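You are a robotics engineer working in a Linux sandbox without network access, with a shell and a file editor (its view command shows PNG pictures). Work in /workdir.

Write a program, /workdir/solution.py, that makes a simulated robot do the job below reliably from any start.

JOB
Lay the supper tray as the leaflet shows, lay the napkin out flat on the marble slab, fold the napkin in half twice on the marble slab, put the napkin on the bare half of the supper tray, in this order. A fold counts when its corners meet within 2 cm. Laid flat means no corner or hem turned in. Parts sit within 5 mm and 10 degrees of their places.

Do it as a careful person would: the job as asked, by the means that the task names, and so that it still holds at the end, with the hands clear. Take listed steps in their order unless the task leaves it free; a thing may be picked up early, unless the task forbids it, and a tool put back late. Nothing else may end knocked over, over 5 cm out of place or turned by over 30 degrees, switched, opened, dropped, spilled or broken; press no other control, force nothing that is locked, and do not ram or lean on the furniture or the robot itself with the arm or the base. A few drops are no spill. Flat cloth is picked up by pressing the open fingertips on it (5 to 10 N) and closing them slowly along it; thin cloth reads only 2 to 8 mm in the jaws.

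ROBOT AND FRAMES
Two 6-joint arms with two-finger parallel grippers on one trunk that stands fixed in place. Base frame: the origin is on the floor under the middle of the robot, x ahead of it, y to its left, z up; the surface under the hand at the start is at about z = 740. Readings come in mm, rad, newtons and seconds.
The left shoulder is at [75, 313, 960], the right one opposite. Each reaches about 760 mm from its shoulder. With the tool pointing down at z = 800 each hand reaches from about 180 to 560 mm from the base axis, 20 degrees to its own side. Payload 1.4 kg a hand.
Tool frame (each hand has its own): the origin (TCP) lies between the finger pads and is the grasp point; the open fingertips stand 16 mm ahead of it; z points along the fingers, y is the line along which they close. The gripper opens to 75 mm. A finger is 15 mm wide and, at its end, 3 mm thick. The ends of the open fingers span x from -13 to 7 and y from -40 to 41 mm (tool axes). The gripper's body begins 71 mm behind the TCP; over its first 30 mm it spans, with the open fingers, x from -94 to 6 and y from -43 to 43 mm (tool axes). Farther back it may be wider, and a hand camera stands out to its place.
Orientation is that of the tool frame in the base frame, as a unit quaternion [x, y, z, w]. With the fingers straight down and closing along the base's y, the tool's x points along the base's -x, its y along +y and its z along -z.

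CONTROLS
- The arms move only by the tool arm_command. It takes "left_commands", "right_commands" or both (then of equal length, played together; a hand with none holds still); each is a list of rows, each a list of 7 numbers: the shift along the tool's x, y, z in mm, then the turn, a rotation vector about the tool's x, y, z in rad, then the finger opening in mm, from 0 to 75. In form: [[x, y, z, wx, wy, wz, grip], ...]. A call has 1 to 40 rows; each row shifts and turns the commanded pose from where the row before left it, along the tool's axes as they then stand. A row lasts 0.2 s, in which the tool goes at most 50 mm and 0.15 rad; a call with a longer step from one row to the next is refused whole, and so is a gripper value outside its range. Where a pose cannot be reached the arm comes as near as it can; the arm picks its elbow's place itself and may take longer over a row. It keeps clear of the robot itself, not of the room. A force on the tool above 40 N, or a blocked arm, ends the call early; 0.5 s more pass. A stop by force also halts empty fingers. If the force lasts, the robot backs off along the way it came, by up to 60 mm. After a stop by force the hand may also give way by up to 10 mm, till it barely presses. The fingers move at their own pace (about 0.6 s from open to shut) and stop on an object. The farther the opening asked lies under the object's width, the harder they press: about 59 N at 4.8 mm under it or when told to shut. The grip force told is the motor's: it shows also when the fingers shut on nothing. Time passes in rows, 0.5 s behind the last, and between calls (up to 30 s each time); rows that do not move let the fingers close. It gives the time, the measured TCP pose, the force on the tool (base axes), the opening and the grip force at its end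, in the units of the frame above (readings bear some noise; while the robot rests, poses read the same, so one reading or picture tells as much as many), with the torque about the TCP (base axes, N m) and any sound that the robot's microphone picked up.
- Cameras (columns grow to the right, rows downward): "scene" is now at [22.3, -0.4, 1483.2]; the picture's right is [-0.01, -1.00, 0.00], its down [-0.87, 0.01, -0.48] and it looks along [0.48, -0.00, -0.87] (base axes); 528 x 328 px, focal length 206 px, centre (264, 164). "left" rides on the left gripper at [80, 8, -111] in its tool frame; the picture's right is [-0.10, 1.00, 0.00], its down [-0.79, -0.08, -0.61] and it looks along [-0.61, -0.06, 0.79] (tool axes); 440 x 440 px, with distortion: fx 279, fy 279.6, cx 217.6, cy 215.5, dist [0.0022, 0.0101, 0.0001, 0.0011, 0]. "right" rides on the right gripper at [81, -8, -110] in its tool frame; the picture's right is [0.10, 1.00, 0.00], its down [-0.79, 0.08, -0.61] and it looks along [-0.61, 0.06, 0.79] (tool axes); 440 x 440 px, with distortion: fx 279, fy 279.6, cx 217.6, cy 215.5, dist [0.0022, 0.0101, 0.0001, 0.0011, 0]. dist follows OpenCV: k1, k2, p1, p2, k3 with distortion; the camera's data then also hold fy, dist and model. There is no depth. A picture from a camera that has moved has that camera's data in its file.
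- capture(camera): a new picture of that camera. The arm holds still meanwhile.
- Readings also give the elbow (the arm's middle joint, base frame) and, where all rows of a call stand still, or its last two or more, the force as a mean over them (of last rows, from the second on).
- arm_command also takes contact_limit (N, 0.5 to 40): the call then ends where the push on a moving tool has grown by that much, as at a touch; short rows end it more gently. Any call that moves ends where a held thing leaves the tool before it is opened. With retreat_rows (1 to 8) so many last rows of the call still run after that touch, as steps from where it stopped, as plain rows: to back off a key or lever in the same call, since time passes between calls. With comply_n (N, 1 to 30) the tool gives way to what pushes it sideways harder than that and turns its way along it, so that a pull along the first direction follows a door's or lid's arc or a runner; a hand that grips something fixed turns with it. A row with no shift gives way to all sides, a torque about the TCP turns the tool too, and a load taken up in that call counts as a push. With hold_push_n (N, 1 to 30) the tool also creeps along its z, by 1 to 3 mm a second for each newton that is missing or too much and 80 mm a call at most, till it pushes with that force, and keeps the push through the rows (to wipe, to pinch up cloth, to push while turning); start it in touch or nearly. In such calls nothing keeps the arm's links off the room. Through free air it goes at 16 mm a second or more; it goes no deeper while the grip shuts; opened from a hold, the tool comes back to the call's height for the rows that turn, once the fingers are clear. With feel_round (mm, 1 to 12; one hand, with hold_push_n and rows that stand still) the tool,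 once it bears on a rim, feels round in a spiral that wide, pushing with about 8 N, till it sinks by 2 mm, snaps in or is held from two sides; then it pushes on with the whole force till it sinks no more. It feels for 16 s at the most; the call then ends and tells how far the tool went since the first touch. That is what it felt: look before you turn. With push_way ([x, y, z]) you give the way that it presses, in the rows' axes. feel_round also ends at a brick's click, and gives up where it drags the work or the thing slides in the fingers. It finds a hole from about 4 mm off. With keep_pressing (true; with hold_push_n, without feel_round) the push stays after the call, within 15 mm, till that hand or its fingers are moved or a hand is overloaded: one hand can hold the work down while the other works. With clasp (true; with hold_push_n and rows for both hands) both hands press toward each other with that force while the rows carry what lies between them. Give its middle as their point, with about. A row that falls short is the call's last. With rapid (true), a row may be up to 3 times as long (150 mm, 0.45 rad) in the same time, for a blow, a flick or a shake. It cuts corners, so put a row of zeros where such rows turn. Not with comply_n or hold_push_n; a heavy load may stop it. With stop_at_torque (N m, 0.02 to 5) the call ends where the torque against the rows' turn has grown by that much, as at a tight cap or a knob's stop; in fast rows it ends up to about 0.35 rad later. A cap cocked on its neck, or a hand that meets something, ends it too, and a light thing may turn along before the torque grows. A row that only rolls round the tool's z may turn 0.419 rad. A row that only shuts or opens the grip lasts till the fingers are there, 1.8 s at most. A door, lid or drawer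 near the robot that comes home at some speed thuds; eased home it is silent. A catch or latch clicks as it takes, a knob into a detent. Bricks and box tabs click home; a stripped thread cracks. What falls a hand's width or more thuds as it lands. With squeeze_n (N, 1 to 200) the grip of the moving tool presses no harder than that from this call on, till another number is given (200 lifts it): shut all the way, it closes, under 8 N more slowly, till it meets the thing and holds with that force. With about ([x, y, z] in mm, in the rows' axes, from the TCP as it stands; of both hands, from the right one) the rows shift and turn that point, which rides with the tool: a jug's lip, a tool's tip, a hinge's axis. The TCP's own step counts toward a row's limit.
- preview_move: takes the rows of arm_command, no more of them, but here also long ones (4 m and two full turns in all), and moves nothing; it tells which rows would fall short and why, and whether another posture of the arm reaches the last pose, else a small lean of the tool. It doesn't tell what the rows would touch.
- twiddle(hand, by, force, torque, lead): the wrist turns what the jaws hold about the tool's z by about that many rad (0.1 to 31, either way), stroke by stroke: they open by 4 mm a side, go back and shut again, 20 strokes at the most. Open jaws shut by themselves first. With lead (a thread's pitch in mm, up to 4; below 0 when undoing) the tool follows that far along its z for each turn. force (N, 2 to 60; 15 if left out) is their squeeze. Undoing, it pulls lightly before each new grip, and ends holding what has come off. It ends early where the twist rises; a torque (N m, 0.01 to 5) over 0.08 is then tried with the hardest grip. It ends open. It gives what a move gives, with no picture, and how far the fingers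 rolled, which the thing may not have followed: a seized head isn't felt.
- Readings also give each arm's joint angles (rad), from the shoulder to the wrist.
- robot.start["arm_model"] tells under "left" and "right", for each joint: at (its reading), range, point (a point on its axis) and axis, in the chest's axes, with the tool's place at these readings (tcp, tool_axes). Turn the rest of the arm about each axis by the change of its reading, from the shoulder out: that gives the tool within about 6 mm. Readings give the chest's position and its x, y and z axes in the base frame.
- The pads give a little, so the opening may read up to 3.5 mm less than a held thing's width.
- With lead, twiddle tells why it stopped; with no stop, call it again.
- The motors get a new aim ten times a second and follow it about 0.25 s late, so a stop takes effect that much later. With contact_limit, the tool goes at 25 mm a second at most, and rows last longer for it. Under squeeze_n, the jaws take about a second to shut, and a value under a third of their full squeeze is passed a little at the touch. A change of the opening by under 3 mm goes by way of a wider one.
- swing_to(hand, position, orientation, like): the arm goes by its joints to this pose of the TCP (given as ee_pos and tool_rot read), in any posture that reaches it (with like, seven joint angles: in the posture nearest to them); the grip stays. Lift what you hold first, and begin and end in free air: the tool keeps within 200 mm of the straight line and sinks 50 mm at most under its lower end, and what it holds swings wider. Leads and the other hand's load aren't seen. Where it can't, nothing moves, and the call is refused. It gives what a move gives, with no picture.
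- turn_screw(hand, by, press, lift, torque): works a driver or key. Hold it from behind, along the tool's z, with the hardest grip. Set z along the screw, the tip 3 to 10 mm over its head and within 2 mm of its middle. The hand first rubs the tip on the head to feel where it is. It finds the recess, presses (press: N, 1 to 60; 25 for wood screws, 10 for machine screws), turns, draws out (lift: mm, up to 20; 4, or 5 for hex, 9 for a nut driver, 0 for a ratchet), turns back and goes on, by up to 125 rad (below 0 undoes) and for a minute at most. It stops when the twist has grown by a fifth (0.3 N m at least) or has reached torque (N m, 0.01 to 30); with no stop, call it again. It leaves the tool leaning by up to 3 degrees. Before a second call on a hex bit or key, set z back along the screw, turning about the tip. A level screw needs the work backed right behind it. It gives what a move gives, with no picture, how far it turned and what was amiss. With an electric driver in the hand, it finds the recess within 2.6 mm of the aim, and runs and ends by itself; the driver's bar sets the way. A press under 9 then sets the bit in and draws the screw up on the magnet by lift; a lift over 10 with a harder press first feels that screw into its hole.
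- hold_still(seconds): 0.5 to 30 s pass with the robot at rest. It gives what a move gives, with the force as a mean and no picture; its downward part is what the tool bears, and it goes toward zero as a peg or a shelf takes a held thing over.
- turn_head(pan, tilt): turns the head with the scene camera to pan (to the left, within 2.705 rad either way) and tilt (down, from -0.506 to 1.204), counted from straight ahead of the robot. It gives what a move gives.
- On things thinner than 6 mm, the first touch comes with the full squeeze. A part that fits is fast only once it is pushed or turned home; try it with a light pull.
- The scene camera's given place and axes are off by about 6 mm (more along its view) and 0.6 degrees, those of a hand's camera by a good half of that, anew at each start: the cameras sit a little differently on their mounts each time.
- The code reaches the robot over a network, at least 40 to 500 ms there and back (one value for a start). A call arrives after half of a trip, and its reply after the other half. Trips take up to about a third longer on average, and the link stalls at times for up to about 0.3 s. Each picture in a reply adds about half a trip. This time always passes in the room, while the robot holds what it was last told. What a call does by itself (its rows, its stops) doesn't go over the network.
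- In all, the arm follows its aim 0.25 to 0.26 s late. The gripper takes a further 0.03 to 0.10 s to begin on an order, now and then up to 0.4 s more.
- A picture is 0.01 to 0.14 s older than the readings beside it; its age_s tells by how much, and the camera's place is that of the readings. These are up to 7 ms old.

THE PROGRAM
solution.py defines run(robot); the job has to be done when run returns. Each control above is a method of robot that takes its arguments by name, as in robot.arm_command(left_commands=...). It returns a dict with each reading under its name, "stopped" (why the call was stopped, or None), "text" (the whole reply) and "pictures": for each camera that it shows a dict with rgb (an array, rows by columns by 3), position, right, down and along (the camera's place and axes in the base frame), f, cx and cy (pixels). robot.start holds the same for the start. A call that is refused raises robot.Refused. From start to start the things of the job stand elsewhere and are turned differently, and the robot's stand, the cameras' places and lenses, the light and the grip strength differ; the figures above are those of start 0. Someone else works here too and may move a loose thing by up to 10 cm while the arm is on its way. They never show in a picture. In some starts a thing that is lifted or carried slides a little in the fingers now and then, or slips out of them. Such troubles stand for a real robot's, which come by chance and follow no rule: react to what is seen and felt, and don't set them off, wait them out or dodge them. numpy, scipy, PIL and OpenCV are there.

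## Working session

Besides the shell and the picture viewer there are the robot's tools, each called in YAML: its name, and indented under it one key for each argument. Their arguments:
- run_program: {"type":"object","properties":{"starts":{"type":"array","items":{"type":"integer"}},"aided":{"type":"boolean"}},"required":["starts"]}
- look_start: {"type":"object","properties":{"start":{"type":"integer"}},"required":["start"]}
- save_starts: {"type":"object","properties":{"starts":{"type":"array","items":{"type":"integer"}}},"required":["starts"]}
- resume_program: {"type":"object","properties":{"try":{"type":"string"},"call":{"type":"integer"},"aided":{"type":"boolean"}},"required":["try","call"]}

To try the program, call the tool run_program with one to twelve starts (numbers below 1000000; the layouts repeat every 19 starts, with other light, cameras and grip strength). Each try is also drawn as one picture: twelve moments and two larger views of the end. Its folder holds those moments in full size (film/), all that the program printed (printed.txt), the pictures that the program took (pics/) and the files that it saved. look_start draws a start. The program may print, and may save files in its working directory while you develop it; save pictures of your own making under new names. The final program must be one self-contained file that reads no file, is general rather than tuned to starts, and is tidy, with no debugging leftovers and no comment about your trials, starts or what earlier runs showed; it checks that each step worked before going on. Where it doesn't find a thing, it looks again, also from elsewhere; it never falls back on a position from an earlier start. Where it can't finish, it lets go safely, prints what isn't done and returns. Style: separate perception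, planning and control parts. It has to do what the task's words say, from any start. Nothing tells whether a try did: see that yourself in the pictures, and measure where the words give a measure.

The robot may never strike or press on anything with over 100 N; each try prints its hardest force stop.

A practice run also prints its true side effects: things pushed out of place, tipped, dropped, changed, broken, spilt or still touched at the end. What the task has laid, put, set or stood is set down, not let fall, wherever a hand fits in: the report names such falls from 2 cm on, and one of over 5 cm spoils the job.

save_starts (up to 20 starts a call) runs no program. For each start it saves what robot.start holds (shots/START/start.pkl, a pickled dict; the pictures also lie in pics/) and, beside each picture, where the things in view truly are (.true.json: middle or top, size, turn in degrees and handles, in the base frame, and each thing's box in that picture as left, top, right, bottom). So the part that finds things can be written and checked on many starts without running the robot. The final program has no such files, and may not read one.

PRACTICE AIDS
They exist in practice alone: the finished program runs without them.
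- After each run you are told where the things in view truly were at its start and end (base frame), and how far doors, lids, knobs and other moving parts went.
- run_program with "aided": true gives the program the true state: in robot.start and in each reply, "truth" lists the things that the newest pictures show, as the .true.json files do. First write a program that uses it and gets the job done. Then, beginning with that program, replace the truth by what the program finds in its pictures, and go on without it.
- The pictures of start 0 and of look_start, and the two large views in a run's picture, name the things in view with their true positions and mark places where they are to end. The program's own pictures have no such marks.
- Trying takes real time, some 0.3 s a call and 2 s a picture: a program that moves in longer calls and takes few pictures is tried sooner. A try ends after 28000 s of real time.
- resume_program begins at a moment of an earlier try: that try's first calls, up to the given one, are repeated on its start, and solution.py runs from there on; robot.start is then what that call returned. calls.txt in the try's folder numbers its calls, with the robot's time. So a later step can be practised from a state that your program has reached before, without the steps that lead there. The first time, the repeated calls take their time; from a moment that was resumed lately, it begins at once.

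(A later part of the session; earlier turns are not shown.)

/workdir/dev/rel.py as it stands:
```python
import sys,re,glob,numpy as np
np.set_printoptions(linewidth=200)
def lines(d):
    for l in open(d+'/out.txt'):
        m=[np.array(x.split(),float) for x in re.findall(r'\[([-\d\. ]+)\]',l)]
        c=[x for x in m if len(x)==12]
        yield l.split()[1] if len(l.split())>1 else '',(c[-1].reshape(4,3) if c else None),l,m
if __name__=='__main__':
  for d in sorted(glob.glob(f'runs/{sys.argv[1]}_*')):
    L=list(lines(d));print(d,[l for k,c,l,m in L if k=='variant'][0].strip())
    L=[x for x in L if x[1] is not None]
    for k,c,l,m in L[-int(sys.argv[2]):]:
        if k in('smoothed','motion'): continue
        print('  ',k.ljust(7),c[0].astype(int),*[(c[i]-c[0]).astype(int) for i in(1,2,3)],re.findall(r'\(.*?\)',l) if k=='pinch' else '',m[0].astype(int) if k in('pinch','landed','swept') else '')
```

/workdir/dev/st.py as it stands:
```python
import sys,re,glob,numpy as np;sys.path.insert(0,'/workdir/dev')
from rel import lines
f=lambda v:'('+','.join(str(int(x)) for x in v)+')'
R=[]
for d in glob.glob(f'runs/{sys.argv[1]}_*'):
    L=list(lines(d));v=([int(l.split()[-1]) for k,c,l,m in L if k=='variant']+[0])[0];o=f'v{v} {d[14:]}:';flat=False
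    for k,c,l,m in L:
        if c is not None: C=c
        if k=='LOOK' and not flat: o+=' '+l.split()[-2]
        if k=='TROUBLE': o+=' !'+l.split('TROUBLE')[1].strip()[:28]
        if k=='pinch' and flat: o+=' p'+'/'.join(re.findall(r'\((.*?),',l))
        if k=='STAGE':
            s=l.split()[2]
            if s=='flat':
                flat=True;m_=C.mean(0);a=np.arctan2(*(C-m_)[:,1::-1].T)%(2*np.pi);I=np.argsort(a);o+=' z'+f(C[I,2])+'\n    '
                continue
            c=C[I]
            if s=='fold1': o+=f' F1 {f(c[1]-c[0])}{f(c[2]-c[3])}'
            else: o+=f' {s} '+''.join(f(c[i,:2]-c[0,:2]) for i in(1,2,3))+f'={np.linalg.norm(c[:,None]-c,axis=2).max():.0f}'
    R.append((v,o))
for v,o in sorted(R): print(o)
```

View /workdir/tmp/a.png

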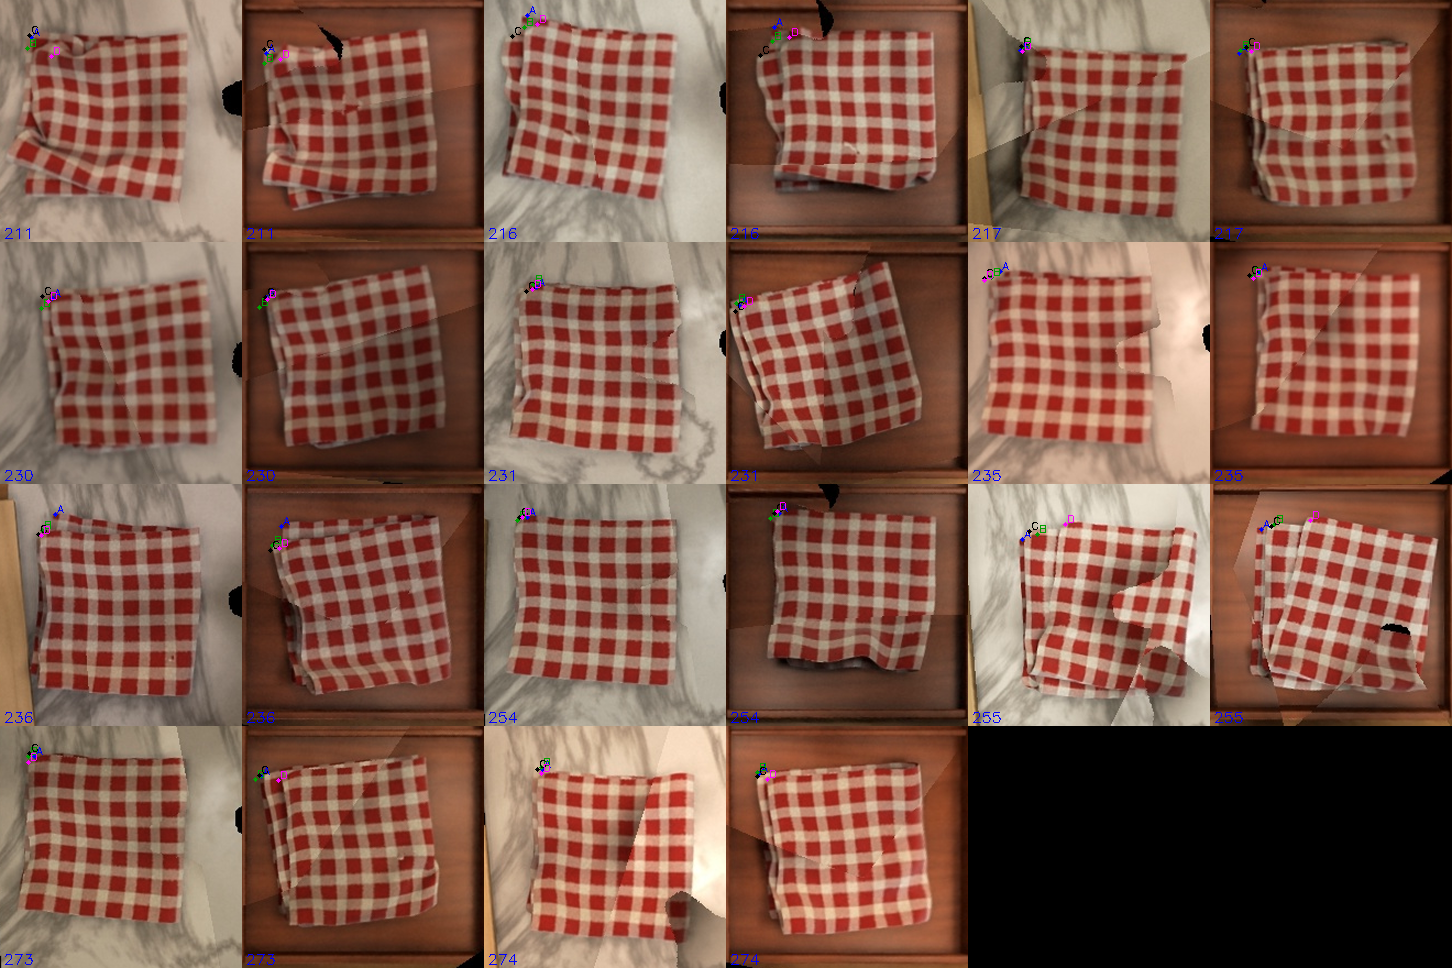

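```bash
cd /workdir; python3 dev/st.py 029 | cut -c1-330; python3 dev/st.py 042 | cut -c1-330; python3 dev/st.py 043 | cut -c1-330; grep -n "TRAY_FLOOR\|def solids" -A0 dev/p*.py; grep -n "class Tray" -A45 dev/p2_things.py | head -70
```

```text
v0 29: 0.32 0.4 !the fingers closed on nothin 0.41 0.84 0.93 0.94 z(5,16,1,14)
     p2.2/2.0 F1 (0,9,0)(10,16,8) p8.1 fold2 (-3,10)(0,9)(-11,4)=17 ironed (-6,13)(-3,11)(-8,9)=22 p2.5 tray (-14,6)(-9,2)(-12,-10)=18 end (-14,0)(-11,0)(-17,0)=21
v1 14: 0.32 0.45 0.83 0.97 0.97 z(1,13,4,10)
     p2.0/2.0 F1 (3,-8,2)(5,7,5) p2.9 fold2 (3,-8)(-5,-6)(-11,-5)=25 ironed (4,-7)(-4,5)(-2,3)=16 p4.1 tray (5,-15)(2,-19)(1,-27)=28 end (-1,7)(-4,6)(-8,5)=26
v2 32: 0.32 0.46 0.85 0.94 0.95 z(7,15,1,17)
     p2.3/1.8 F1 (-6,0,1)(-2,5,11) p2.1 fold2 (-3,0)(-2,5)(4,-10)=17 ironed (-1,-1)(0,4)(11,-11)=19 p2.1 tray (-1,-1)(-2,4)(13,-12)=22 end (-1,0)(-2,-5)(4,3)=16
v3 17: 0.32 0.44 !a hand was stopped 0.48 0.85 0.84 0.89 !a hand was stopped 0.89 !the fingers closed on nothin 0.89 0.81 0.84
v4 21: 0.32 0.46 !a hand was stopped 0.48 0.88 0.96 0.94 z(5,18,15,14)
     p1.9/1.9 F1 (-2,2,0)(21,10,-9) p3.5 fold2 (-2,3)(19,12)(-6,4)=34 ironed (5,3)(20,10)(2,15)=26 p5.8 tray (6,2)(15,0)(-6,-11)=25 end (7,0)(0,1)(-15,-1)=25
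v5 36: 0.32 0.44 !a hand was stopped 0.47 0.85 0.96 0.96 z(9,16,1,12)
     p1.9/1.5 F1 (-8,9,-3)(-4,3,-2) p2.9 fold2 (-9,7)(2,15)(4,12)=15 ironed (-9,7)(3,16)(6,14)=17 p7.3 tray (-8,2)(1,12)(5,-5)=17 !stroke a hand was stopped end (-9,2)(3,11)(8,-2)=17
v6 3: 0.32 0.41 0.95 0.95 z(1,1,7,1)
     p1.6/2.0 !the napkin can't be carried  F1 (-70,-14,3)(-34,-2,1) p2.4 fold2 (-69,-19)(-31,1)(18,-4)=88 ironed (-70,-15)(-31,7)(24,-4)=95 p2.0 tray (-68,-30)(-35,2)(22,1)=95 !stroke the napkin slipped, o end (-70,-28)(-38,1)(22,0)=96
v7 10: 0.32 0.43 0.89 0.91 0.95 0.92 0.91 0.88 0.85 !an arm was stopped on its wa 0.85
v8 8: 0.32 0.44 0.88 0.96 0.97 z(5,7,1,10)
     p1.7/1.5 F1 (-6,-2,5)(-18,-3,13) p2.3 fold2 (-4,-4)(2,9)(10,-9)=20 ironed (-4,-4)(8,7)(17,-11)=22 p10.5 tray (-3,-6)(7,1)(14,-18)=23 end (-6,-1)(8,-4)(6,11)=19
v9 13: 0.32 0.46 !the fingers closed on nothin 0.48 0.85 0.96 0.96 z(7,15,1,13)
     p1.8/1.8 F1 (-15,3,2)(-10,1,-2) p3.0 fold2 (-15,2)(-5,2)(-6,1)=21 ironed (-12,1)(0,7)(6,3)=18 p3.4 tray (-11,-2)(0,0)(4,-14)=19 end (-11,0)(1,2)(3,-2)=21
v10 7: 0.32 0.43 0.85 0.95 0.96 z(7,13,2,9)
     p2.0/2.0 F1 (4,9,0)(22,8,4) p2.0 fold2 (5,9)(12,-19)(-20,-24)=44 ironed (4,9)(11,-20)(-21,-25)=44 p2.5 tray (3,6)(14,-24)(-17,-37)=49 end (3,6)(12,-24)(-16,-29)=41
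v11 2: 0.32 0.42 0.86 0.95 0.96 z(10,12,3,11)
     p1.5/2.0 F1 (-12,11,-6)(6,5,7) p2.2 fold2 (-9,8)(1,6)(-12,3)=14 ironed (-7,8)(5,2)(5,-2)=16 p2.9 tray (-10,4)(2,-1)(-1,-8)=15 end (-10,1)(1,0)(-2,-1)=13
v0 125: !a hand was stopped [None, No 0.32 0.42 0.96 0.89 0.9 0.9 z(2,12,18,11)
     !the fingers closed on nothin !the fingers closed on nothin !the fingers closed on nothin p1.8/0.7 F1 (19,-22,9)(-209,113,9) p1.8 fold2 (17,-13)(-151,-127)(13,-41)=204 ironed (21,-5)(-140,-120)(15,-13)=198 !the fingers closed on nothin
v1 118: !an arm was stopped on its wa !the cup slipped [None, None] !a hand was stopped [None, No !the bottle slipped [None, No !the bottle has been moved [N !a straight move is out of re 0.32 0.4 0.88 0.95 0.95 z(8,16,8,17)
     p1.6/2.0 F1 (1,10,0)(18,10,0) p3.1 fold2 (1,9)(0,9)(-21,9)=27 ironed (1,9)(0,11)(-13,14)=23 p3.0 tray (0,7)(0,7)(-10,8)=16
v2 114: 0.32 0.4 0.93 0.97 0.96 z(1,17,1,22)
     !a hand was stopped ['stopped p1.6/1.6 F1 (-18,12,0)(4,5,-2) p2.3 fold2 (-18,10)(-1,9)(-22,-70)=89 ironed (-19,10)(7,-15)(-39,-71)=87 p2.7 tray (-19,3)(4,-18)(-31,-87)=97
v3 132: 0.32 0.44 0.96 0.98 z(7,16,1,10)
     p1.9/1.5 F1 (-10,0,-2)(-5,-3,-2) p2.5 fold2 (-11,1)(-11,-1)(-8,-2)=20 ironed (-10,-1)(-7,4)(-6,2)=11 p7.1 tray (-10,1)(-9,-2)(-9,-16)=19
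v4 130: 0.32 0.48 0.89 0.95 0.94 z(1,16,1,12)
     p1.6/1.9 F1 (-9,14,0)(13,10,7) p1.9 fold2 (-9,10)(-28,9)(-34,-3)=36 ironed (-9,9)(-21,9)(-23,1)=23 p1.9 tray (-9,10)(-20,11)(-19,-1)=23
v5 129: 0.32 0.48 0.88 0.88 0.88 0.96 0.96 z(3,2,1,20)
     p1.7/1.7 F1 (-7,13,0)(9,8,10) p2.3 fold2 (-9,12)(-11,12)(-16,-7)=23 ironed (-9,11)(-6,13)(-9,-7)=21 p2.3 tray (-9,10)(-7,10)(-5,-8)=19
v6 126: !the shaker doesn't go into i 0.32 0.41 !the napkin slipped, or a han 0.61 0.94 0.96 z(8,11,1,23)
     p1.9/1.9 F1 (-3,3,1)(-1,6,7) p3.5 fold2 (-2,3)(-3,6)(-1,2)=7 ironed (-2,3)(-2,6)(1,3)=6 p8.3 tray (-2,1)(-2,2)(2,-10)=13
v7 119: 0.32 0.42 0.92 0.97 0.97 z(4,12,16,16)
     p1.7/1.3 F1 (-2,6,0)(0,10,-5) p2.3 fold2 (-2,5)(2,4)(-9,3)=15 ironed (-3,4)(6,4)(-3,2)=11 p2.5 tray (-3,1)(6,0)(-1,-12)=14
v8 115: 0.32 0.41 0.94 0.94 0.96 z(12,13,7,15)
     p1.7/1.6 F1 (-13,8,-4)(1,0,3) p2.0 fold2 (-14,7)(-3,8)(3,-3)=20 ironed (-15,8)(-3,8)(8,-3)=25 p2.4 tray (-14,6)(1,4)(8,-6)=25
v9 120: 0.32 0.48 0.81 0.95 z(1,15,6,9)
     p1.7/2.0 F1 (-5,10,0)(30,18,4) p2.6 fold2 (-7,10)(6,-10)(-29,-1)=41 ironed (-7,12)(12,-13)(-17,9)=38 p3.0 tray (-7,12)(15,-8)(-13,3)=32
v10 123: 0.32 0.44 0.94 0.94 z(11,17,7,13)
     p1.6/8.1 F1 (9,-9,-6)(2,-6,4) p2.2 fold2 (11,-11)(15,-2)(-56,-77)=104 ironed (10,-11)(14,-1)(-65,-81)=113 p3.8 tray (9,-14)(12,-10)(-58,-97)=113
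v0 155: 0.32 0.41 0.78 0.86 0.96 z(1,1,12,1)
     p1.8/1.8 F1 (-4,1,8)(9,-2,6) p2.5 fold2 (-2,-4)(-16,-23)(-19,-26)=45 ironed (0,-3)(-5,25)(6,9)=29 p2.0 tray (0,-3)(-11,17)(4,5)=28
v1 178: 0.32 0.45 0.81 !the fingers closed on nothin 0.85 0.97 0.97 z(1,13,1,20)
     p1.8/1.9 F1 (-2,18,1)(24,11,0) p2.2 fold2 (-1,16)(5,7)(-17,-1)=26 ironed (-1,16)(8,6)(-9,1)=19 p1.9 tray (-9,8)(6,3)(-9,-7)=21
v2 160: 0.32 0.44 0.86 !the fingers closed on nothin 0.85 0.95 z(6,18,1,7)
     p8.4/1.9 F1 (-239,-131,13)(20,31,-5) p1.6 !both layers came up [None, N p1.9/1.9 p1.9/1.9 p2.2/1.6 z(5,15,15,6)
     p1.6/2.2 F1 (1,4,1)(18,16,-3) p2.5 fold2 (0,4)(0,-11)(-20,-9)=32 ironed (-1,4)(1,-9)(-14,6)=21 p2.5 tray (0,4)(2,-8)(-7,4)=15
v3 174: 0.32 0.41 0.93 0.96 0.96 z(1,13,20,12)
     p1.8/1.7 F1 (-1,19,0)(41,18,-11) p2.2 fold2 (-2,19)(9,0)(-25,4)=34 ironed (-2,19)(10,1)(-19,9)=30 p2.5 tray (-7,16)(7,-3)(-24,-1)=31
v4 173: 0.32 0.42 !a hand was stopped ['stopped 0.48 !the fingers closed on nothin 0.52 0.87 0.96 0.96 z(7,16,5,18)
     p1.6/1.9 F1 (-11,21,-3)(27,18,-7) p1.9 fold2 (-12,20)(-1,-13)(-22,-3)=37 ironed (-12,21)(0,-12)(-16,-4)=37 p2.4 tray (-15,17)(1,-20)(-14,-13)=41
v5 159: 0.32 0.5 0.93 0.96 0.97 z(5,13,18,1)
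     p1.8/1.8 F1 (6,0,0)(10,3,7) p3.5 fold2 (7,-1)(4,2)(1,-7)=19 ironed (7,-1)(5,7)(4,-2)=13 p2.9 tray (5,-1)(5,3)(6,-6)=15
v6 198: 0.32 0.46 0.84 !a hand was stopped ['stopped 0.85 0.95 0.95 z(9,15,7,10)
     p1.6/1.6 F1 (-2,3,1)(-2,-8,2) p2.2 fold2 (-2,-5)(-24,-34)(-19,-29)=54 ironed (-1,-5)(-16,32)(-2,10)=40 p2.3 tray (-2,-5)(-19,32)(-3,6)=41
v7 197: 0.32 0.42 0.84 0.93 0.93 z(9,15,8,12)
     p1.7/2.0 F1 (7,-3,0)(12,-5,7) p2.7 fold2 (7,-3)(16,1)(-3,-3)=20 ironed (7,-3)(18,4)(8,3)=19 p2.7 tray (6,-2)(18,2)(10,-1)=19
v8 154: 0.32 0.41 0.87 0.96 0.96 z(3,16,1,6)
     p1.7/2.0 F1 (6,6,2)(17,29,-6) p1.4 !no two corners are within re !no two corners are within re !no two corners are within re !no two corners are within re p1.7 p2.2/2.2 p2.2/2.5 p2.2/2.5 p2.2 p2.2/2.2 p2.2/2.5 p2.2/1.7 p1.7 p2.5/1.7
v9 192: 0.32 0.4 0.94 0.96 0.97 z(1,12,1,17)
     !the fingers closed on nothin !the fingers closed on nothin !the fingers closed on nothin !the fingers closed on nothin p1.8 !both layers came up [None, N p1.6/2.0 z(1,6,19,1)
     !a hand was stopped ['stopped p1.8/2.0 F1 (5,-5,6)(6,3,0) p8.0 fold2 (5,-5)(-11,3)(1,-196)=200 ironed (3,-5)(-11,3)(7,-197)=201 p2.2 tray (2,-4)(-14,-8)(104,-154)=188
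v10 193: 0.32 0.39 0.87 0.88 0.87 !the fingers closed on nothin 0.87 0.85 0.95 z(1,1,3,11)
     p1.9/1.4 F1 (-1,-11,8)(-7,-7,-1) p1.9 !no two corners are within re !no two corners are within re !no two corners are within re !no two corners are within re !no two corners are within re !no two corners are within re !no two corners are within re !no two corners are within re !no two corners are within re !no two corners a
v11 179: 0.32 0.39 0.93 0.94 0.95 z(12,16,1,17)
     p8.6/1.9 F1 (-250,-111,3)(1,20,5) p1.9 p1.6/1.6 p2.4/8.6 p1.9/1.9 p2.2 p1.9/2.4 p1.9/2.2 p1.9/2.4 p1.9/1.9 !the fingers closed on nothin !the napkin can't be reached  !the napkin can't be reached  !the fingers closed on nothin
dev/p2_things.py:227:TRAY_FLOOR, RING_HEIGHT = 8.0, 8.0
--
dev/p2_things.py:272:        self.shape = [Oval("pale", at_height(item.seat, TRAY_FLOOR + RING_HEIGHT), (radius + 2 * side) * np.eye(3)[:2], side)
--
dev/p2_things.py:293:    def solids(self):
--
dev/p2_things.py:324:    def solids(self):
--
dev/p8_items.py:32:        decks = [(self.table.board, 10.0), (self.tray.box(), TRAY_FLOOR)]
--
dev/p9_cloth.py:304:        self.tray, bare = tray, tray.point([-64, 0, TRAY_FLOOR])
267:class Tray:
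268-    """The tray's pose is that of the middle of its underside."""
269-
270-    def __init__(self, box, items):
271-        self.pose = at_height(box.middle, TABLE_Z), box.axes
272-        self.shape = [Oval("pale", at_height(item.seat, TRAY_FLOOR + RING_HEIGHT), (radius + 2 * side) * np.eye(3)[:2], side)
273-                      for item, radius in zip(items, (28.5, 23.5, 19.5)) for side in (-1, 1)]
274-        self.shape += [Block("pale", [2.2, 4, 3], items[-1].seat + [x, y, -2.7], step=2) for x in (-10, 10) for y in (-32, 32)]
275-
276-    def refit(self, views, screens):
277-        """Renews the pose by the rings and rests; tells whether they are there."""
278-        pose, quality = fit_shape(self.shape, (at_height(self.pose[0], TABLE_Z), self.pose[1]), views,
279-                                  [8, 8, 1, 1e-4, 1e-4, 0.02], screens=screens, widths=(12, 6, 2.5, 1.2))
280-        self.pose = pose if quality > 0.2 else self.pose
281-        self.quality = quality  #D
282-        return quality > 0.2
283-
284-    def point(self, own):
285-        return self.pose[0] + self.pose[1] @ own
286-
287-    def seat(self, item):
288-        return compose(self.pose, (item.seat, np.eye(3) if item.stands else lying(np.pi / 2)))
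289-
290-    def box(self, own=(0, 0, 11), half=(170, 115, 11)):
291-        return Box(self.point(own), half, self.pose[1])
292-
293-    def solids(self):
294-        rims = [self.box([166 * side, 0, 11], [4, 115, 11]) for side in (-1, 1)]
295-        rims += [self.box([0, 111 * side, 11], [170, 4, 11]) for side in (-1, 1)]
296-        rests = [self.box([64, y, 12], [12, 4, 12]) for y in (12, -52)]
297-        return rims + rests + [self.box([0, 0, 0], [170, 115, 5]), self.box([37, 0, 8], [3, 110, 8]),
298-                               self.box([125, 0, 8], [28, 95, 6])]
299-
300-
301-class Table:
302-    """Where the tray, the slab, the serving board, the leaflet and the wall are."""
303-
304-    def __init__(self, views):
305-        def find(name, *search, **more):
306-            box, quality = find_plate(views, *search, **more)
307-            if quality < 0.15:
308-                raise Trouble(f"the {name} is not in view")
309-            return box
310-
311-        self.tray = find("tray", "tray", [170, 115, 11], [260, -330], [540, 130], TABLE_Z + 11, range(-10, 11, 5))
312-        beside = self.tray.middle
```

```bash
cd /workdir; ls -d runs/024* runs/033* | tr '\n' ' '; f=$(ls runs/024*/solution.py | head -1); grep -n "hang" $f | head; awk '/def fold_hanging/,/^$/' $f | head -50; grep -n "def run" -A45 $f | tail -60 | cut -c1-220
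```

```text
runs/024_start10 runs/024_start13 runs/024_start14 runs/024_start17 runs/024_start2 runs/024_start21 runs/024_start22 runs/024_start27 runs/024_start29 runs/024_start3 runs/024_start7 runs/024_start8 runs/033_start40 runs/033_start41 runs/033_start45 runs/033_start46 runs/033_start48 runs/033_start51 runs/033_start52 runs/033_start55 runs/033_start64 runs/033_start67 runs/033_start70 runs/033_start71 171:        """Shift and turn of the camera for a change of each error."""
301:        self.redness = self.logs @ np.float32([1, -2, 1])   # hardly changed by the light's warmth
351:    """Pixels of the two open fingertips: the fingers stay dark while the background changes."""
1070:        """Lifts the napkin by two corners, lets it hang with a taut hem and lays it down toward the robot."""
1080:        above, hang = at_height(centre + 70 * unit(self.napkin.middle - centre), 880), middle + [80, 0, 300]
1082:                           station(middle + [20, 0, 290], 0.8), station(hang)], 25)
1085:            hands.carry(arms, [station(hang)], 6)
1131:    def fold_hanging(self):
1214:        if n%2 and tray[1]<-75: W.fold_hanging()
    def fold_hanging(self):
        hands, arms, frame, middle = self.hands, self.hands.both, self.napkin.frame(), self.middle
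        self.take(arms, self.plan_hems(arms, [(3, 2, norm(frame[3] - frame[2]) / 2), (0, 1, norm(frame[1] - frame[0]) / 2)]))
        half, held = norm(arms[0].tips() - arms[1].tips()) / 2 + TAUT, [arm.axes() for arm in arms]
        path = [(0, 25), (0, 100), (40, 160), (85, 150), (83, 122), (35, 95), (-50, 12)]
        hands.carry(arms, [[(middle + [x, y, z], axes) for y, axes in zip((half, -half), held)] for x, z in path], 12)
        hands.let_go(arms, way(np.pi))

1208:def run(robot):
1209-    n=ticket();H=begin(robot);T=Tb();tray=np.array(truth()['supper tray']['centre']);T.slab=at_height(tray+[15,330,0],740);T.bare=tray+[-64,0,0];P('variant',n)
1210-    H.solids=dict(tray=Box(tray,[170,115,12]),things=Box(tray+[125,0,30],[35,105,48]),leaflet=Box(T.slab+[310,0,130],[5,330,150],about([0,1,0],.47)))
1211-    T.tray=H.solids['tray'];W=NapkinWork(H,T)
1212-    try:
1213-        W.lay_flat()
1214-        if n%2 and tray[1]<-75: W.fold_hanging()
1215-        else: W.fold(H.both,[(3,0,12),(0,3,12)],10,.5)
1216-        W.look()
1217-        W.fold([H.left],[(1,0,(13,13,30)[n%3])],13,1);W.look()
1218-        W.move_to_tray()
1219-        W.middle=at_height(T.bare,748);W.table.slab=W.middle;W.look()
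1220-    finally: quiet(H)
1221-
1222-
1223-# ---- development wrapper
1224-import pickle as _pk, time as _tm, traceback as _tb
1225-class _Logged:
1226-    def __init__(s, robot):
1227-        s._r = robot; s.log = []; s.Refused = robot.Refused
1228-        s.start = robot.start; s._add('start', {}, robot.start); s.truth = robot.start.get('truth')
1229-    def _add(s, name, kw, r):
1230-        d = dict(r); d.pop('text', None) if not r.get('stopped') and 'out of reach' not in r.get('text','') else None
1231-        d['pictures'] = {c: dict(p, rgb=cv2.imencode('.png', np.ascontiguousarray(p['rgb']))[1]) for c, p in r.get('pictures', {}).items()}
1232-        s.log.append((name, kw, d))
1233-        if r.get('truth'): s.truth = r['truth']
1234-    def note(s, name, **kw):
1235-        s.log.append(('note:' + name, kw, {}))
1236-    def calls(s):
1237-        return sum(1 for l in s.log if not l[0].startswith('note') and l[0] != 'start')
1238-    def __getattr__(s, name):
1239-        def call(**kw):
1240-            r = getattr(s._r, name)(**kw); s._add(name, kw, r); return r
1241-        return call
1242-_run = run
1243:def run(robot):
1244-    np.set_printoptions(precision=1, suppress=True, linewidth=170)
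1245-    w = _Logged(robot); t = _tm.time(); globals()['DEV'] = w
1246-    try: _run(w)
1247-    except Exception as e: print('CRASH', repr(e)[:100]); print(_tb.format_exc(), file=open('out.txt', 'a'))
1248-    finally:
1249-        _pk.dump(w.log, open('log.pkl', 'wb')); print('real time', round(_tm.time() - t), 'cpu', round(_tm.process_time()))
```

```bash
cd /workdir; for d in runs/024_*; do v=$(grep variant $d/out.txt | awk '{print $3}'); if [ $((v%2)) = 1 ]; then echo == $d v$v; grep -E "pinch|landed|LOOK|TROUB" $d/out.txt | sed -n '9,14p' | cut -c1-190; fi; done; cat dev/ov.py | head -20
```

```text
== runs/024_start13 v7
104 LOOK 0.92 [270 290 284 267] [1 4 8 6 3 4 5 3] [495 318   5 225 316  18 225  45  34 473  34  16] 0.91 774.0
113 pinch [(1.6, -117, 40), (2.4, 2, -14)] [467  55 224  74] [490 315   5 219 304  18 227  57  35 463  55  25] 0.84 775.0
115 landed [269 314   9  -6 -16 274  77  13   8  89] [445 302   1 381  77   8 272  67  46 281 308  28] 0.62 786.0
124 LOOK 0.65 [217 253 220 270] [18 18 27  5  9 22  3  8] [445 302   1 382  76   7 228  51  16 295 307  20] 0.64 779.0
133 pinch [(0.0, 6, -5), (2.2, 66, 14)] [411  87 246  89] [449 300   1 376  73   8 240  59  25 296 306  19] 0.64 777.0
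133 TROUBLE the fingers closed on nothing
== runs/024_start14 v9
103 LOOK 0.97 [289 293 275 289] [ 3  6 13 14  3  5  5  2] [502 389   5 232 363  28 227  89   1 516 105  14] 0.96 768.0
112 pinch [(1.7, 4, 9), (2.0, 62, 9)] [502 132 242 119] [509 377   5 235 359  28 245  99   7 503 127  12] 0.87 768.0
115 landed [261 374   9 -11  90 270 110   4   5 150] [496 378   1 501  93   1 282  98   3 265 369  20] 0.83 763.0
124 LOOK 0.86 [249 284 249 295] [ 2  8 19 10  4  3  3  4] [495 376   1 499  92   1 275  91   2 285 367   9] 0.84 760.0
133 pinch [(2.3, 47, -5), (2.0, -7, -10)] [476 127 259 122] [500 371   1 483 116   0 277 112   8 289 357  11] 0.8 765.0
137 landed [260 361  10 -11 127 274 123  15   7  89] [476 392   6 265 358   1 277 128  15 455 108   1] 0.68 771.0
== runs/024_start17 v5
100 LOOK 0.97 [293 281 279 286] [4 8 7 3 2 3 2 2] [525 285  11 253 281  17 248 -13   1 534  20  16] 0.96 757.0
109 pinch [(1.9, 3, 0), (1.9, 5, 0)] [389 264 394  26] [523 285  11 271 286  19 265  -9   3 523  20  16] 0.86 772.0
110 landed [343 269  10  -3   3 340  23   6   7   5] [475 281   9 370 258   0 442   0   2 467  13  17] 0.49 774.0
119 LOOK 0.52 [159 286 158 266] [ 6 11 10  8  4  3  6  3] [440 282   9 348 249   2 414  -4   3 444  13  15] 0.52 774.0
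125 pinch [(2.3, 1, 0)] [412  27] [441 277   9 350 248   1 408  26  30 445  27  13] 0.48 774.0
126 landed [405 261  16  -1   1] [442 294   9 349 248   4 403 259  43 439 259  25] 0.26 785.0
== runs/024_start21 v11
100 LOOK 0.97 [290 290 280 286] [ 2  9 14  5  3  6  3  2] [517 429   1 237 408  15 242 124   7 520 158  14] 0.97 755.0
109 pinch [(1.6, 4, 14), (0.0, 62, 10)] [517 180 251 157] [531 420   1 249 406  15 251 119   7 527 174  17] 0.95 767.0
109 TROUBLE the fingers closed on nothing
110 landed [516 180   4   0   4] [531 420   1 249 406  15 251 119   7 527 174  17] 0.95 767.0
118 LOOK 0.96 [290 283 277 287] [ 3 10 14  5  2 10  2  2] [531 420   1 249 406  15 252 119   8 538 151  14] 0.97 756.0
127 pinch [(1.9, 10, 9), (0.0, 69, 14)] [515 172 256 151] [539 409   1 257 404  15 253 115   7 533 165  18] 0.94 766.0
== runs/024_start29 v1
105 LOOK 0.52 [164 296 155 255] [ 9  4 20  3 12  7 11  9] [456 341   1 455  55   1 400  40   1 388 308  14] 0.52 762.0
111 pinch [(2.2, -2, 0)] [441  84] [460 337   1 453  84   2 400  40   1 390 306  15] 0.5 762.0
112 landed [446 329  15   0  -2] [459 347   1 459 328  17 452  89  20 389 310  13] 0.36 779.0
119 LOOK 0.34 [121 291 187 160] [ 0  5 35  5  4 18 15  5] [459 346   1 459 329  11 450  87  20 389 310  13] 0.36 779.0
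125 pinch [(2.2, -50, 0)] [393 141] [459 340   1 457 321  11 455  94  22 390 306  14] 0.35 786.0
127 landed [ 288 -152   22    4    2] [ 332   66    1  332   43   20  370 -138   16  285   25   20] 0.35 796.0
== runs/024_start7 v3
102 LOOK 0.94 [287 282 273 284] [ 0 13  3 14  3  7  4  2] [510 391   7 244 371  25 235  91  12 500 108  17] 0.94 765.0
111 pinch [(2.0, 7, 9), (1.9, 59, 14)] [493 136 241 121] [514 383   8 248 365  25 236 100  14 484 135  18] 0.88 765.0
115 landed [260 377   8  -8  90 269 107   5   3 135] [508 378   1 467 133   1 281  93  11 261 369  27] 0.83 770.0
124 LOOK 0.85 [246 282 257 285] [ 4 23  6  2 10  4  2  2] [507 364   1 450 123   1 256 101   1 261 372  15] 0.85 759.0
127 TROUBLE no free path
import sys;sys.path.insert(0,'/workdir/dev')
from vw import *
cols=int(sys.argv[1]);size=int(sys.argv[2]);out=[]
for run in sys.argv[3:]:
    run,*sel=run.replace('runs/','').split(':')
    L=load(run);V=views(run,os.environ.get('BASE'));i=-1;row=[]
    for n,kw,r in L:
        if not n.startswith('note'): i+=1
        if n=='note:napkin':
            vs=[V[k] for k in sorted(V) if k<=i][-kw['count']:];g=S.Grid(kw['slab']-220,kw['slab']+220,440/size/2)
            im=cv2.resize(np.uint8(S.mosaic(vs,g.points(kw['slab'][2]+3),lambda v:v.rgb)[0]),(size,size),interpolation=cv2.INTER_AREA)
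            for p,c in zip(vs[-1].truth['napkin']['own_corners'],((0,255,0),(0,255,255),(0,0,255),(255,255,0))): cv2.circle(im,tuple(np.int32(g.pixel(p)/2)),2,c,-1)
            im=top(im);cv2.putText(im,run[9:]+':'+str(i),(2,12),0,.4,(0,255,0));row.append(im)
    if sel: row=[row[int(k)] for k in sel if -len(row)<=int(k)<len(row)]
    out+=row
save(out,cols)
```

```bash
cd /workdir/dev; cat ed.py; cat fake.py | head -60; cat p6_control.py
```

```text
def sub(f,a,b,n=1):
    f='/workdir/dev/'+f;s=open(f).read();assert a in s,(f,a);open(f,'w').write(s.replace(a,b,n))
def cut(f,a,b,new):
    f='/workdir/dev/'+f;s=open(f).read();i=s.index(a);j=s.index(b,i) if b else len(s);open(f,'w').write(s[:i]+new+s[j:])
# kinematic stand-in for dry runs of the planning code
import sys,pickle,json,glob,numpy as np,os
sys.path.insert(0,'/workdir');import solution as S
from scipy.spatial.transform import Rotation
class Fake:
    class Refused(Exception):pass
    def __init__(s,n):
        s.start=pickle.load(open(f'/workdir/shots/{n}/start.pkl','rb'))
        s.start['truth']=sum([json.load(open(f))['things'] for f in glob.glob(f'/workdir/shots/{n}/pics/*.true.json')],[])
        s.k={h:S.Kinematics(s.start,h) for h in('left','right')};s.p={h:s.k[h].pose(s.k[h].at) for h in s.k};s.r=dict(s.start);s.t=0
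    def rep(s):
        for h in s.k: s.r[h+'_joint angles']=np.insert(s.k[h].solve(*s.p[h]),2,0)
        return dict(s.r,pictures={})
    def swing_to(s,hand,position,orientation,like=None): s.p[hand]=np.array(position),Rotation.from_quat(orientation).as_matrix();return s.rep()
    def arm_command(s,**kw):
        for h in s.k:
            for r in kw.get(h+'_commands',[]):
                p,R=s.p[h];s.p[h]=p+R@r[:3],R@S.turn(r[3:6]);s.r[h+'_opening']=max(r[6],2.5*(p[2]<770 or s.r[h+'_opening']==2.5))
        return s.rep()
    def capture(s,camera): return s.start
    def hold_still(s,seconds): return s.rep()
S.Calibration.solve=lambda s:0;S.Calibration.add=lambda s,v:0
import cv2
ST=[0]
S.Napkin.shortfall=lambda s,*a,o=S.Napkin.shortfall:(np.random.uniform(0,22),*o(s,*a)[1:])
S.Napkin.still_lies=lambda *a:False
for nm in('draw_out','spread','fold','move_to_tray'): S.after(S.NapkinWork,nm,lambda *a:ST.__setitem__(0,ST[0]+1))
S.Napkin.motion=lambda s,v,a,R,t,*x:(R,t)
def survey(H):
    T=S.truth();t=np.array(T['supper tray']['centre']);tb=H.table=S.Table.__new__(S.Table);B=S.Box
    tb.tray=B(t,[170,115,11]);tb.slab=B(t+[15,330,-12],[200,200,0]);tb.board=B(T['serving board']['centre'],[135,80,5]);tb.leaflet=B(t+[330,330,120],[148,210,1],S.about([0,1,0],-1.1));tb.wall=B(t+[0,1125,0],[2000,200,2000]);tb.unknown=B(t-[0,830,0],[600,500,160])
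    return tb,[]
S.survey=survey
def look(s,*a,old=S.NapkinWork.look):
    m=s.middle[:2]-[6+110*(ST[0]>3),0] if ST[0]<6 else a[0][:2];sl=s.slab[:2];h=144;S.truth()['napkin']['lies_open']=1
    sq=lambda a,b,c,d:m+np.array([[a,c],[b,c],[b,d],[a,d]])
    poly=[sl+np.array([[-68,-119],[60,-20],[35,75],[-150,40],[-150,-20],[-125,-80]]),m+np.array([[-20,-90],[120,30],[125,170],[-70,140],[-75,0]]),sq(-h,h,-h,110),sq(-h,h,-h,h),sq(0,h,-h,h),sq(0,h,0,h),sq(-72,72,-72,72)][ST[0]]
    def mosaic(v,pts,l):
        im=np.zeros(pts.shape[:2],'f4');cv2.fillPoly(im,[np.int32(poly-pts[0,0,:2])[:,::-1].copy()],1);u=(pts[...,:2]-m+h)/23.3;return np.float32(im*(.17+.7*(np.sin(np.pi*u)**2).prod(-1))),im>-1
    S.mosaic=mosaic;return old(s,*a)
S.NapkinWork.look=look
os.chdir('/workdir/tmp')
for n in sys.argv[1:]:
    ST[0]=int(os.environ.get('ST',0));open('out.txt','w');F=Fake(int(n));F.start['time_s']=9*ST[0];S.run(F);t=open('out.txt').read();print(n,[l.split(')] [')[0].replace('1.5, ','').replace('pinch ','') for l in t.split('\n') if ' pinch ' in l or 'TROUB' in l],t[t.find('Traceback'):][-300:])
os.system('rm -rf /workdir/tmp/lock*')


# ======================================================================================
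# Control: one arm
# ======================================================================================

class Arm:
    """Moves one arm along paths of motor angles, making up for the joints' friction."""

    STIFFNESS = np.array([80.0, 80, 80, 12, 10, 10])    # N m per rad

    def __init__(self, robot, side):
        self.robot, self.side, self.model = robot, side, ArmModel(robot.start, side)
        self.wear = np.ones(6)      # this arm's friction as a share of the usual one
        self.q, self.lag, self.sense = self.model.kin.at, np.zeros(6), np.zeros(6)
        self.commanded, self.grip, self.load, self.weight = None, 75.0, None, 0.0
        self.read(robot.start)
        self.aim = self.q

    def read(self, reply, path=()):
        for q in [*path, np.array(reply[f"{self.side}_joint angles"])[JOINTS]]:
            self.lag, self.q = np.clip(self.lag + q - self.q, -ArmModel.BACKLASH, ArmModel.BACKLASH), q
        self.opening = reply[f"{self.side}_opening"]
        self.force = np.array(reply.get(f"{self.side}_mean force", reply[f"{self.side}_wrist_force"]))
        self.stopped = reply.get("stopped")

    def pose(self):
        return self.model.pose(self.q - self.lag)

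    def tips(self):
        """Where the fingertips are meant to be."""
        place, axes = self.model.pose(self.aim)
        return place + axes @ TIPS

    def holds(self):
        return self.grip == 0 and self.opening > 0.95

    def miss(self):
        return self.pose()[0] - self.model.pose(self.aim)[0]

    def axes(self):
        return self.model.pose(self.aim)[1]

    def line(self, offset, step):
        place, axes = self.model.pose(self.aim)
        return straight_path(self.model, self.aim, [(place + offset, axes)], step)

    def trailing(self, q):
        """How far each joint trails its command by friction, and how far it sags; both grow with the reach."""
        place, axes, points, joint_axes = self.model.kin.chain(q)
        links = np.diff([*points[1:4], place + axes @ [-35, 0, -110]], axis=0)
        levers = np.r_[1, links @ way(self.model.kin.bearing(points[3])) / 300]
        friction = [0.45, levers @ [0.78, 1.06, 0.46, 0.77], levers @ [0.44, 0, 0.76, 0.4], 1.24, 1.17, 0.98]
        sag = np.radians([0, levers @ [0.3, 0.2, -0.16, -0.42], 0.2, 0, 0, 0])
        sag += np.cross(joint_axes, (place - points) / 1000) @ (-self.weight * UP) / self.STIFFNESS
        return self.wear * np.radians(np.maximum(friction, 0.4)), sag

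    def pressing(self, path, force):
        """Commands under which the fingertips slide along a path and press down with that force."""
        commands, moved = [], np.zeros(6)
        for before, q in zip([path[0], *path], path):
            place, axes, points, joint_axes = self.model.chain(q)
            bend = np.cross(joint_axes, (place + axes @ TIPS - points) / 1000) @ (-force * UP) / self.STIFFNESS
            friction, moved = self.trailing(q)[0], np.clip(moved + (q - before) / 0.006, -2, 2)
            sense = np.clip(np.clip(2 * bend / friction, -1, 1) * [0, 1, 1, 1, 1, 0] + moved, -1, 1)
            commands.append(q + bend + 0.75 * sense * friction)
        return commands

    def look(self):
        picture = self.robot.capture(camera=self.side)["pictures"][self.side]
        return View(picture, self.model, self.q - self.lag, self.opening)

    def sync(self):
        """Sets the commanded pose, which is unknown at the start and after a stop, to the measured one."""
        kin = self.model.kin
        self.aim = np.clip(self.q, kin.low, kin.high)
        place, axes = self.commanded = kin.pose(self.aim)
        try:
            self.read(self.robot.swing_to(hand=self.side, position=place.tolist(),
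                                          orientation=Rotation.from_matrix(axes).as_quat().tolist(),
                                          like=np.insert(self.aim, 2, 0.0).tolist()))
            return True
        except self.robot.Refused:
            return False

    def rows(self, commands, grips):
        rows = []
        for q, grip in zip(commands, grips):
            (start, start_axes), (end, end_axes) = self.commanded, self.model.kin.pose(q)
            spin = turn_vector(start_axes.T @ end_axes)
            count = int(max(np.linalg.norm(end - start) / 49, np.linalg.norm(spin) / 0.147)) + 1
            for step in range(count):
                shift = (start_axes @ turn(spin * step / count)).T @ (end - start) / count
                rows.append([*shift.tolist(), *(spin / count).tolist(), float(grip)])
            self.commanded = end, end_axes
        return rows

    def leading(self, path):
        """Commands for a path: each joint's command leads by its friction, and rests at the end."""
        commands, self.sense = [], np.zeros(6)
        for before, q in zip([self.q - self.lag, *path], path):
            self.sense = np.clip(self.sense + (q - before) / 0.003, -1, 1)
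            friction, sag = self.trailing(q)
            commands.append(q - sag + self.sense * (0.92 * friction + ArmModel.BACKLASH))
        return commands + [commands[-1], path[-1] - sag]

    def learn(self):
        """After a move through free air: what the joints fell short by tells of their friction."""
        short = self.sense * (self.aim - self.q + self.lag) / self.trailing(self.q)[0] - 0.08 * np.abs(self.sense)
        self.wear = np.clip(self.wear + 0.06 * np.clip(short, -0.3, 0.3), 0.6, 1.5)

    def send(self, commands, grips=None, **options):
        return drive({self: commands}, grips, lead=False, **options)

    def set_grip(self, openings):
        """Moves the fingers through these openings while the arm stands still."""
        self.grip = float(openings[-1])
        self.read(self.robot.arm_command(**{f"{self.side}_commands": [[0.0] * 6 + [float(o)] for o in openings]}))
        if self.stopped:
            self.commanded, self.aim = None, self.q

    def follow(self, path, grips=None, **options):
        return drive({self: path}, grips, **options)

    def settle(self, tolerance=1.2, tries=4):
        """Nudges the joints until the hand is at its aim."""
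        self.nudge(lambda q: self.aim if norm(self.miss()) > tolerance else None, tries)

    def steer(self, point, goal):
        """Nudges the wrist alone until a point, given in the tool's axes, is right above the goal."""
        def wanted(q):
            place, axes, points, joint_axes = self.model.chain(q)
            place = place + axes @ point
            turns = np.linalg.solve(np.cross(joint_axes, place - points)[3:5, :2].T, (goal - place)[:2])
            return q + np.r_[0, 0, 0, np.clip(turns, -0.04, 0.04), 0] if norm((goal - place)[:2]) > 0.7 else None

        self.nudge(wanted, 5)
        self.aim = self.q - self.lag

    def nudge(self, wanted, tries):
        """Gives the joints short pushes toward wanted(q), harder ones where they stick, until that is None."""
        lead, (friction, sag), aim = np.full(6, 0.85), self.trailing(self.aim), self.aim
        for _ in range(tries):
            before, goal = self.q, wanted(self.q - self.lag)
            if goal is None:
                break
            miss = goal - self.q + self.lag
            side = np.sign(miss) * (np.abs(miss) > [0.0012, 0.0012, 0.0015, 0.0015, 0.002, 0.008])
            self.send([goal - sag + side * (lead * friction + ArmModel.BACKLASH)] * 2 + [goal - sag])
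            self.aim, left = aim, (goal - self.q + self.lag) * side
            lead = np.clip(lead + np.where(np.abs(self.q - before) < 0.0012, 0.17 * np.abs(side), left / friction), 0.3, 2)


def drive(paths, grips=None, lead=True, **options):
    """Plays equally long paths on one arm or both; tells whether they ran to their end."""
    rows, known = {}, {}
    for arm, path in paths.items():
        known[arm] = arm.commanded is not None or arm.sync()
        commands = np.clip(arm.leading(path) if lead else path, arm.model.kin.low, arm.model.kin.high)
        openings = np.atleast_1d(arm.grip if grips is None else grips)
        rows[arm] = arm.rows(commands, np.pad(openings, (0, len(commands) - len(openings)), "edge"))
        arm.grip, arm.aim = float(openings[-1]), path[-1]
    length = max(map(len, rows.values()))
    for arm in rows:
        rows[arm] += [[0.0] * 6 + [arm.grip]] * (length - len(rows[arm]))
    done = True
    for first in range(0, length, 40):
        reply = arm.robot.arm_command(**{f"{a.side}_commands": rows[a][first:first + 40] for a in rows}, **options)
        for arm, path in paths.items():
            arm.read(reply, path[:-1] if lead else ())
            if reply["stopped"] or "hand out of reach" in reply["text"]:
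                arm.aim, known[arm], done = arm.q, False, False
        if not done:
            break
    for arm in paths:
        if not known[arm]:
            arm.commanded = None
    return done
```

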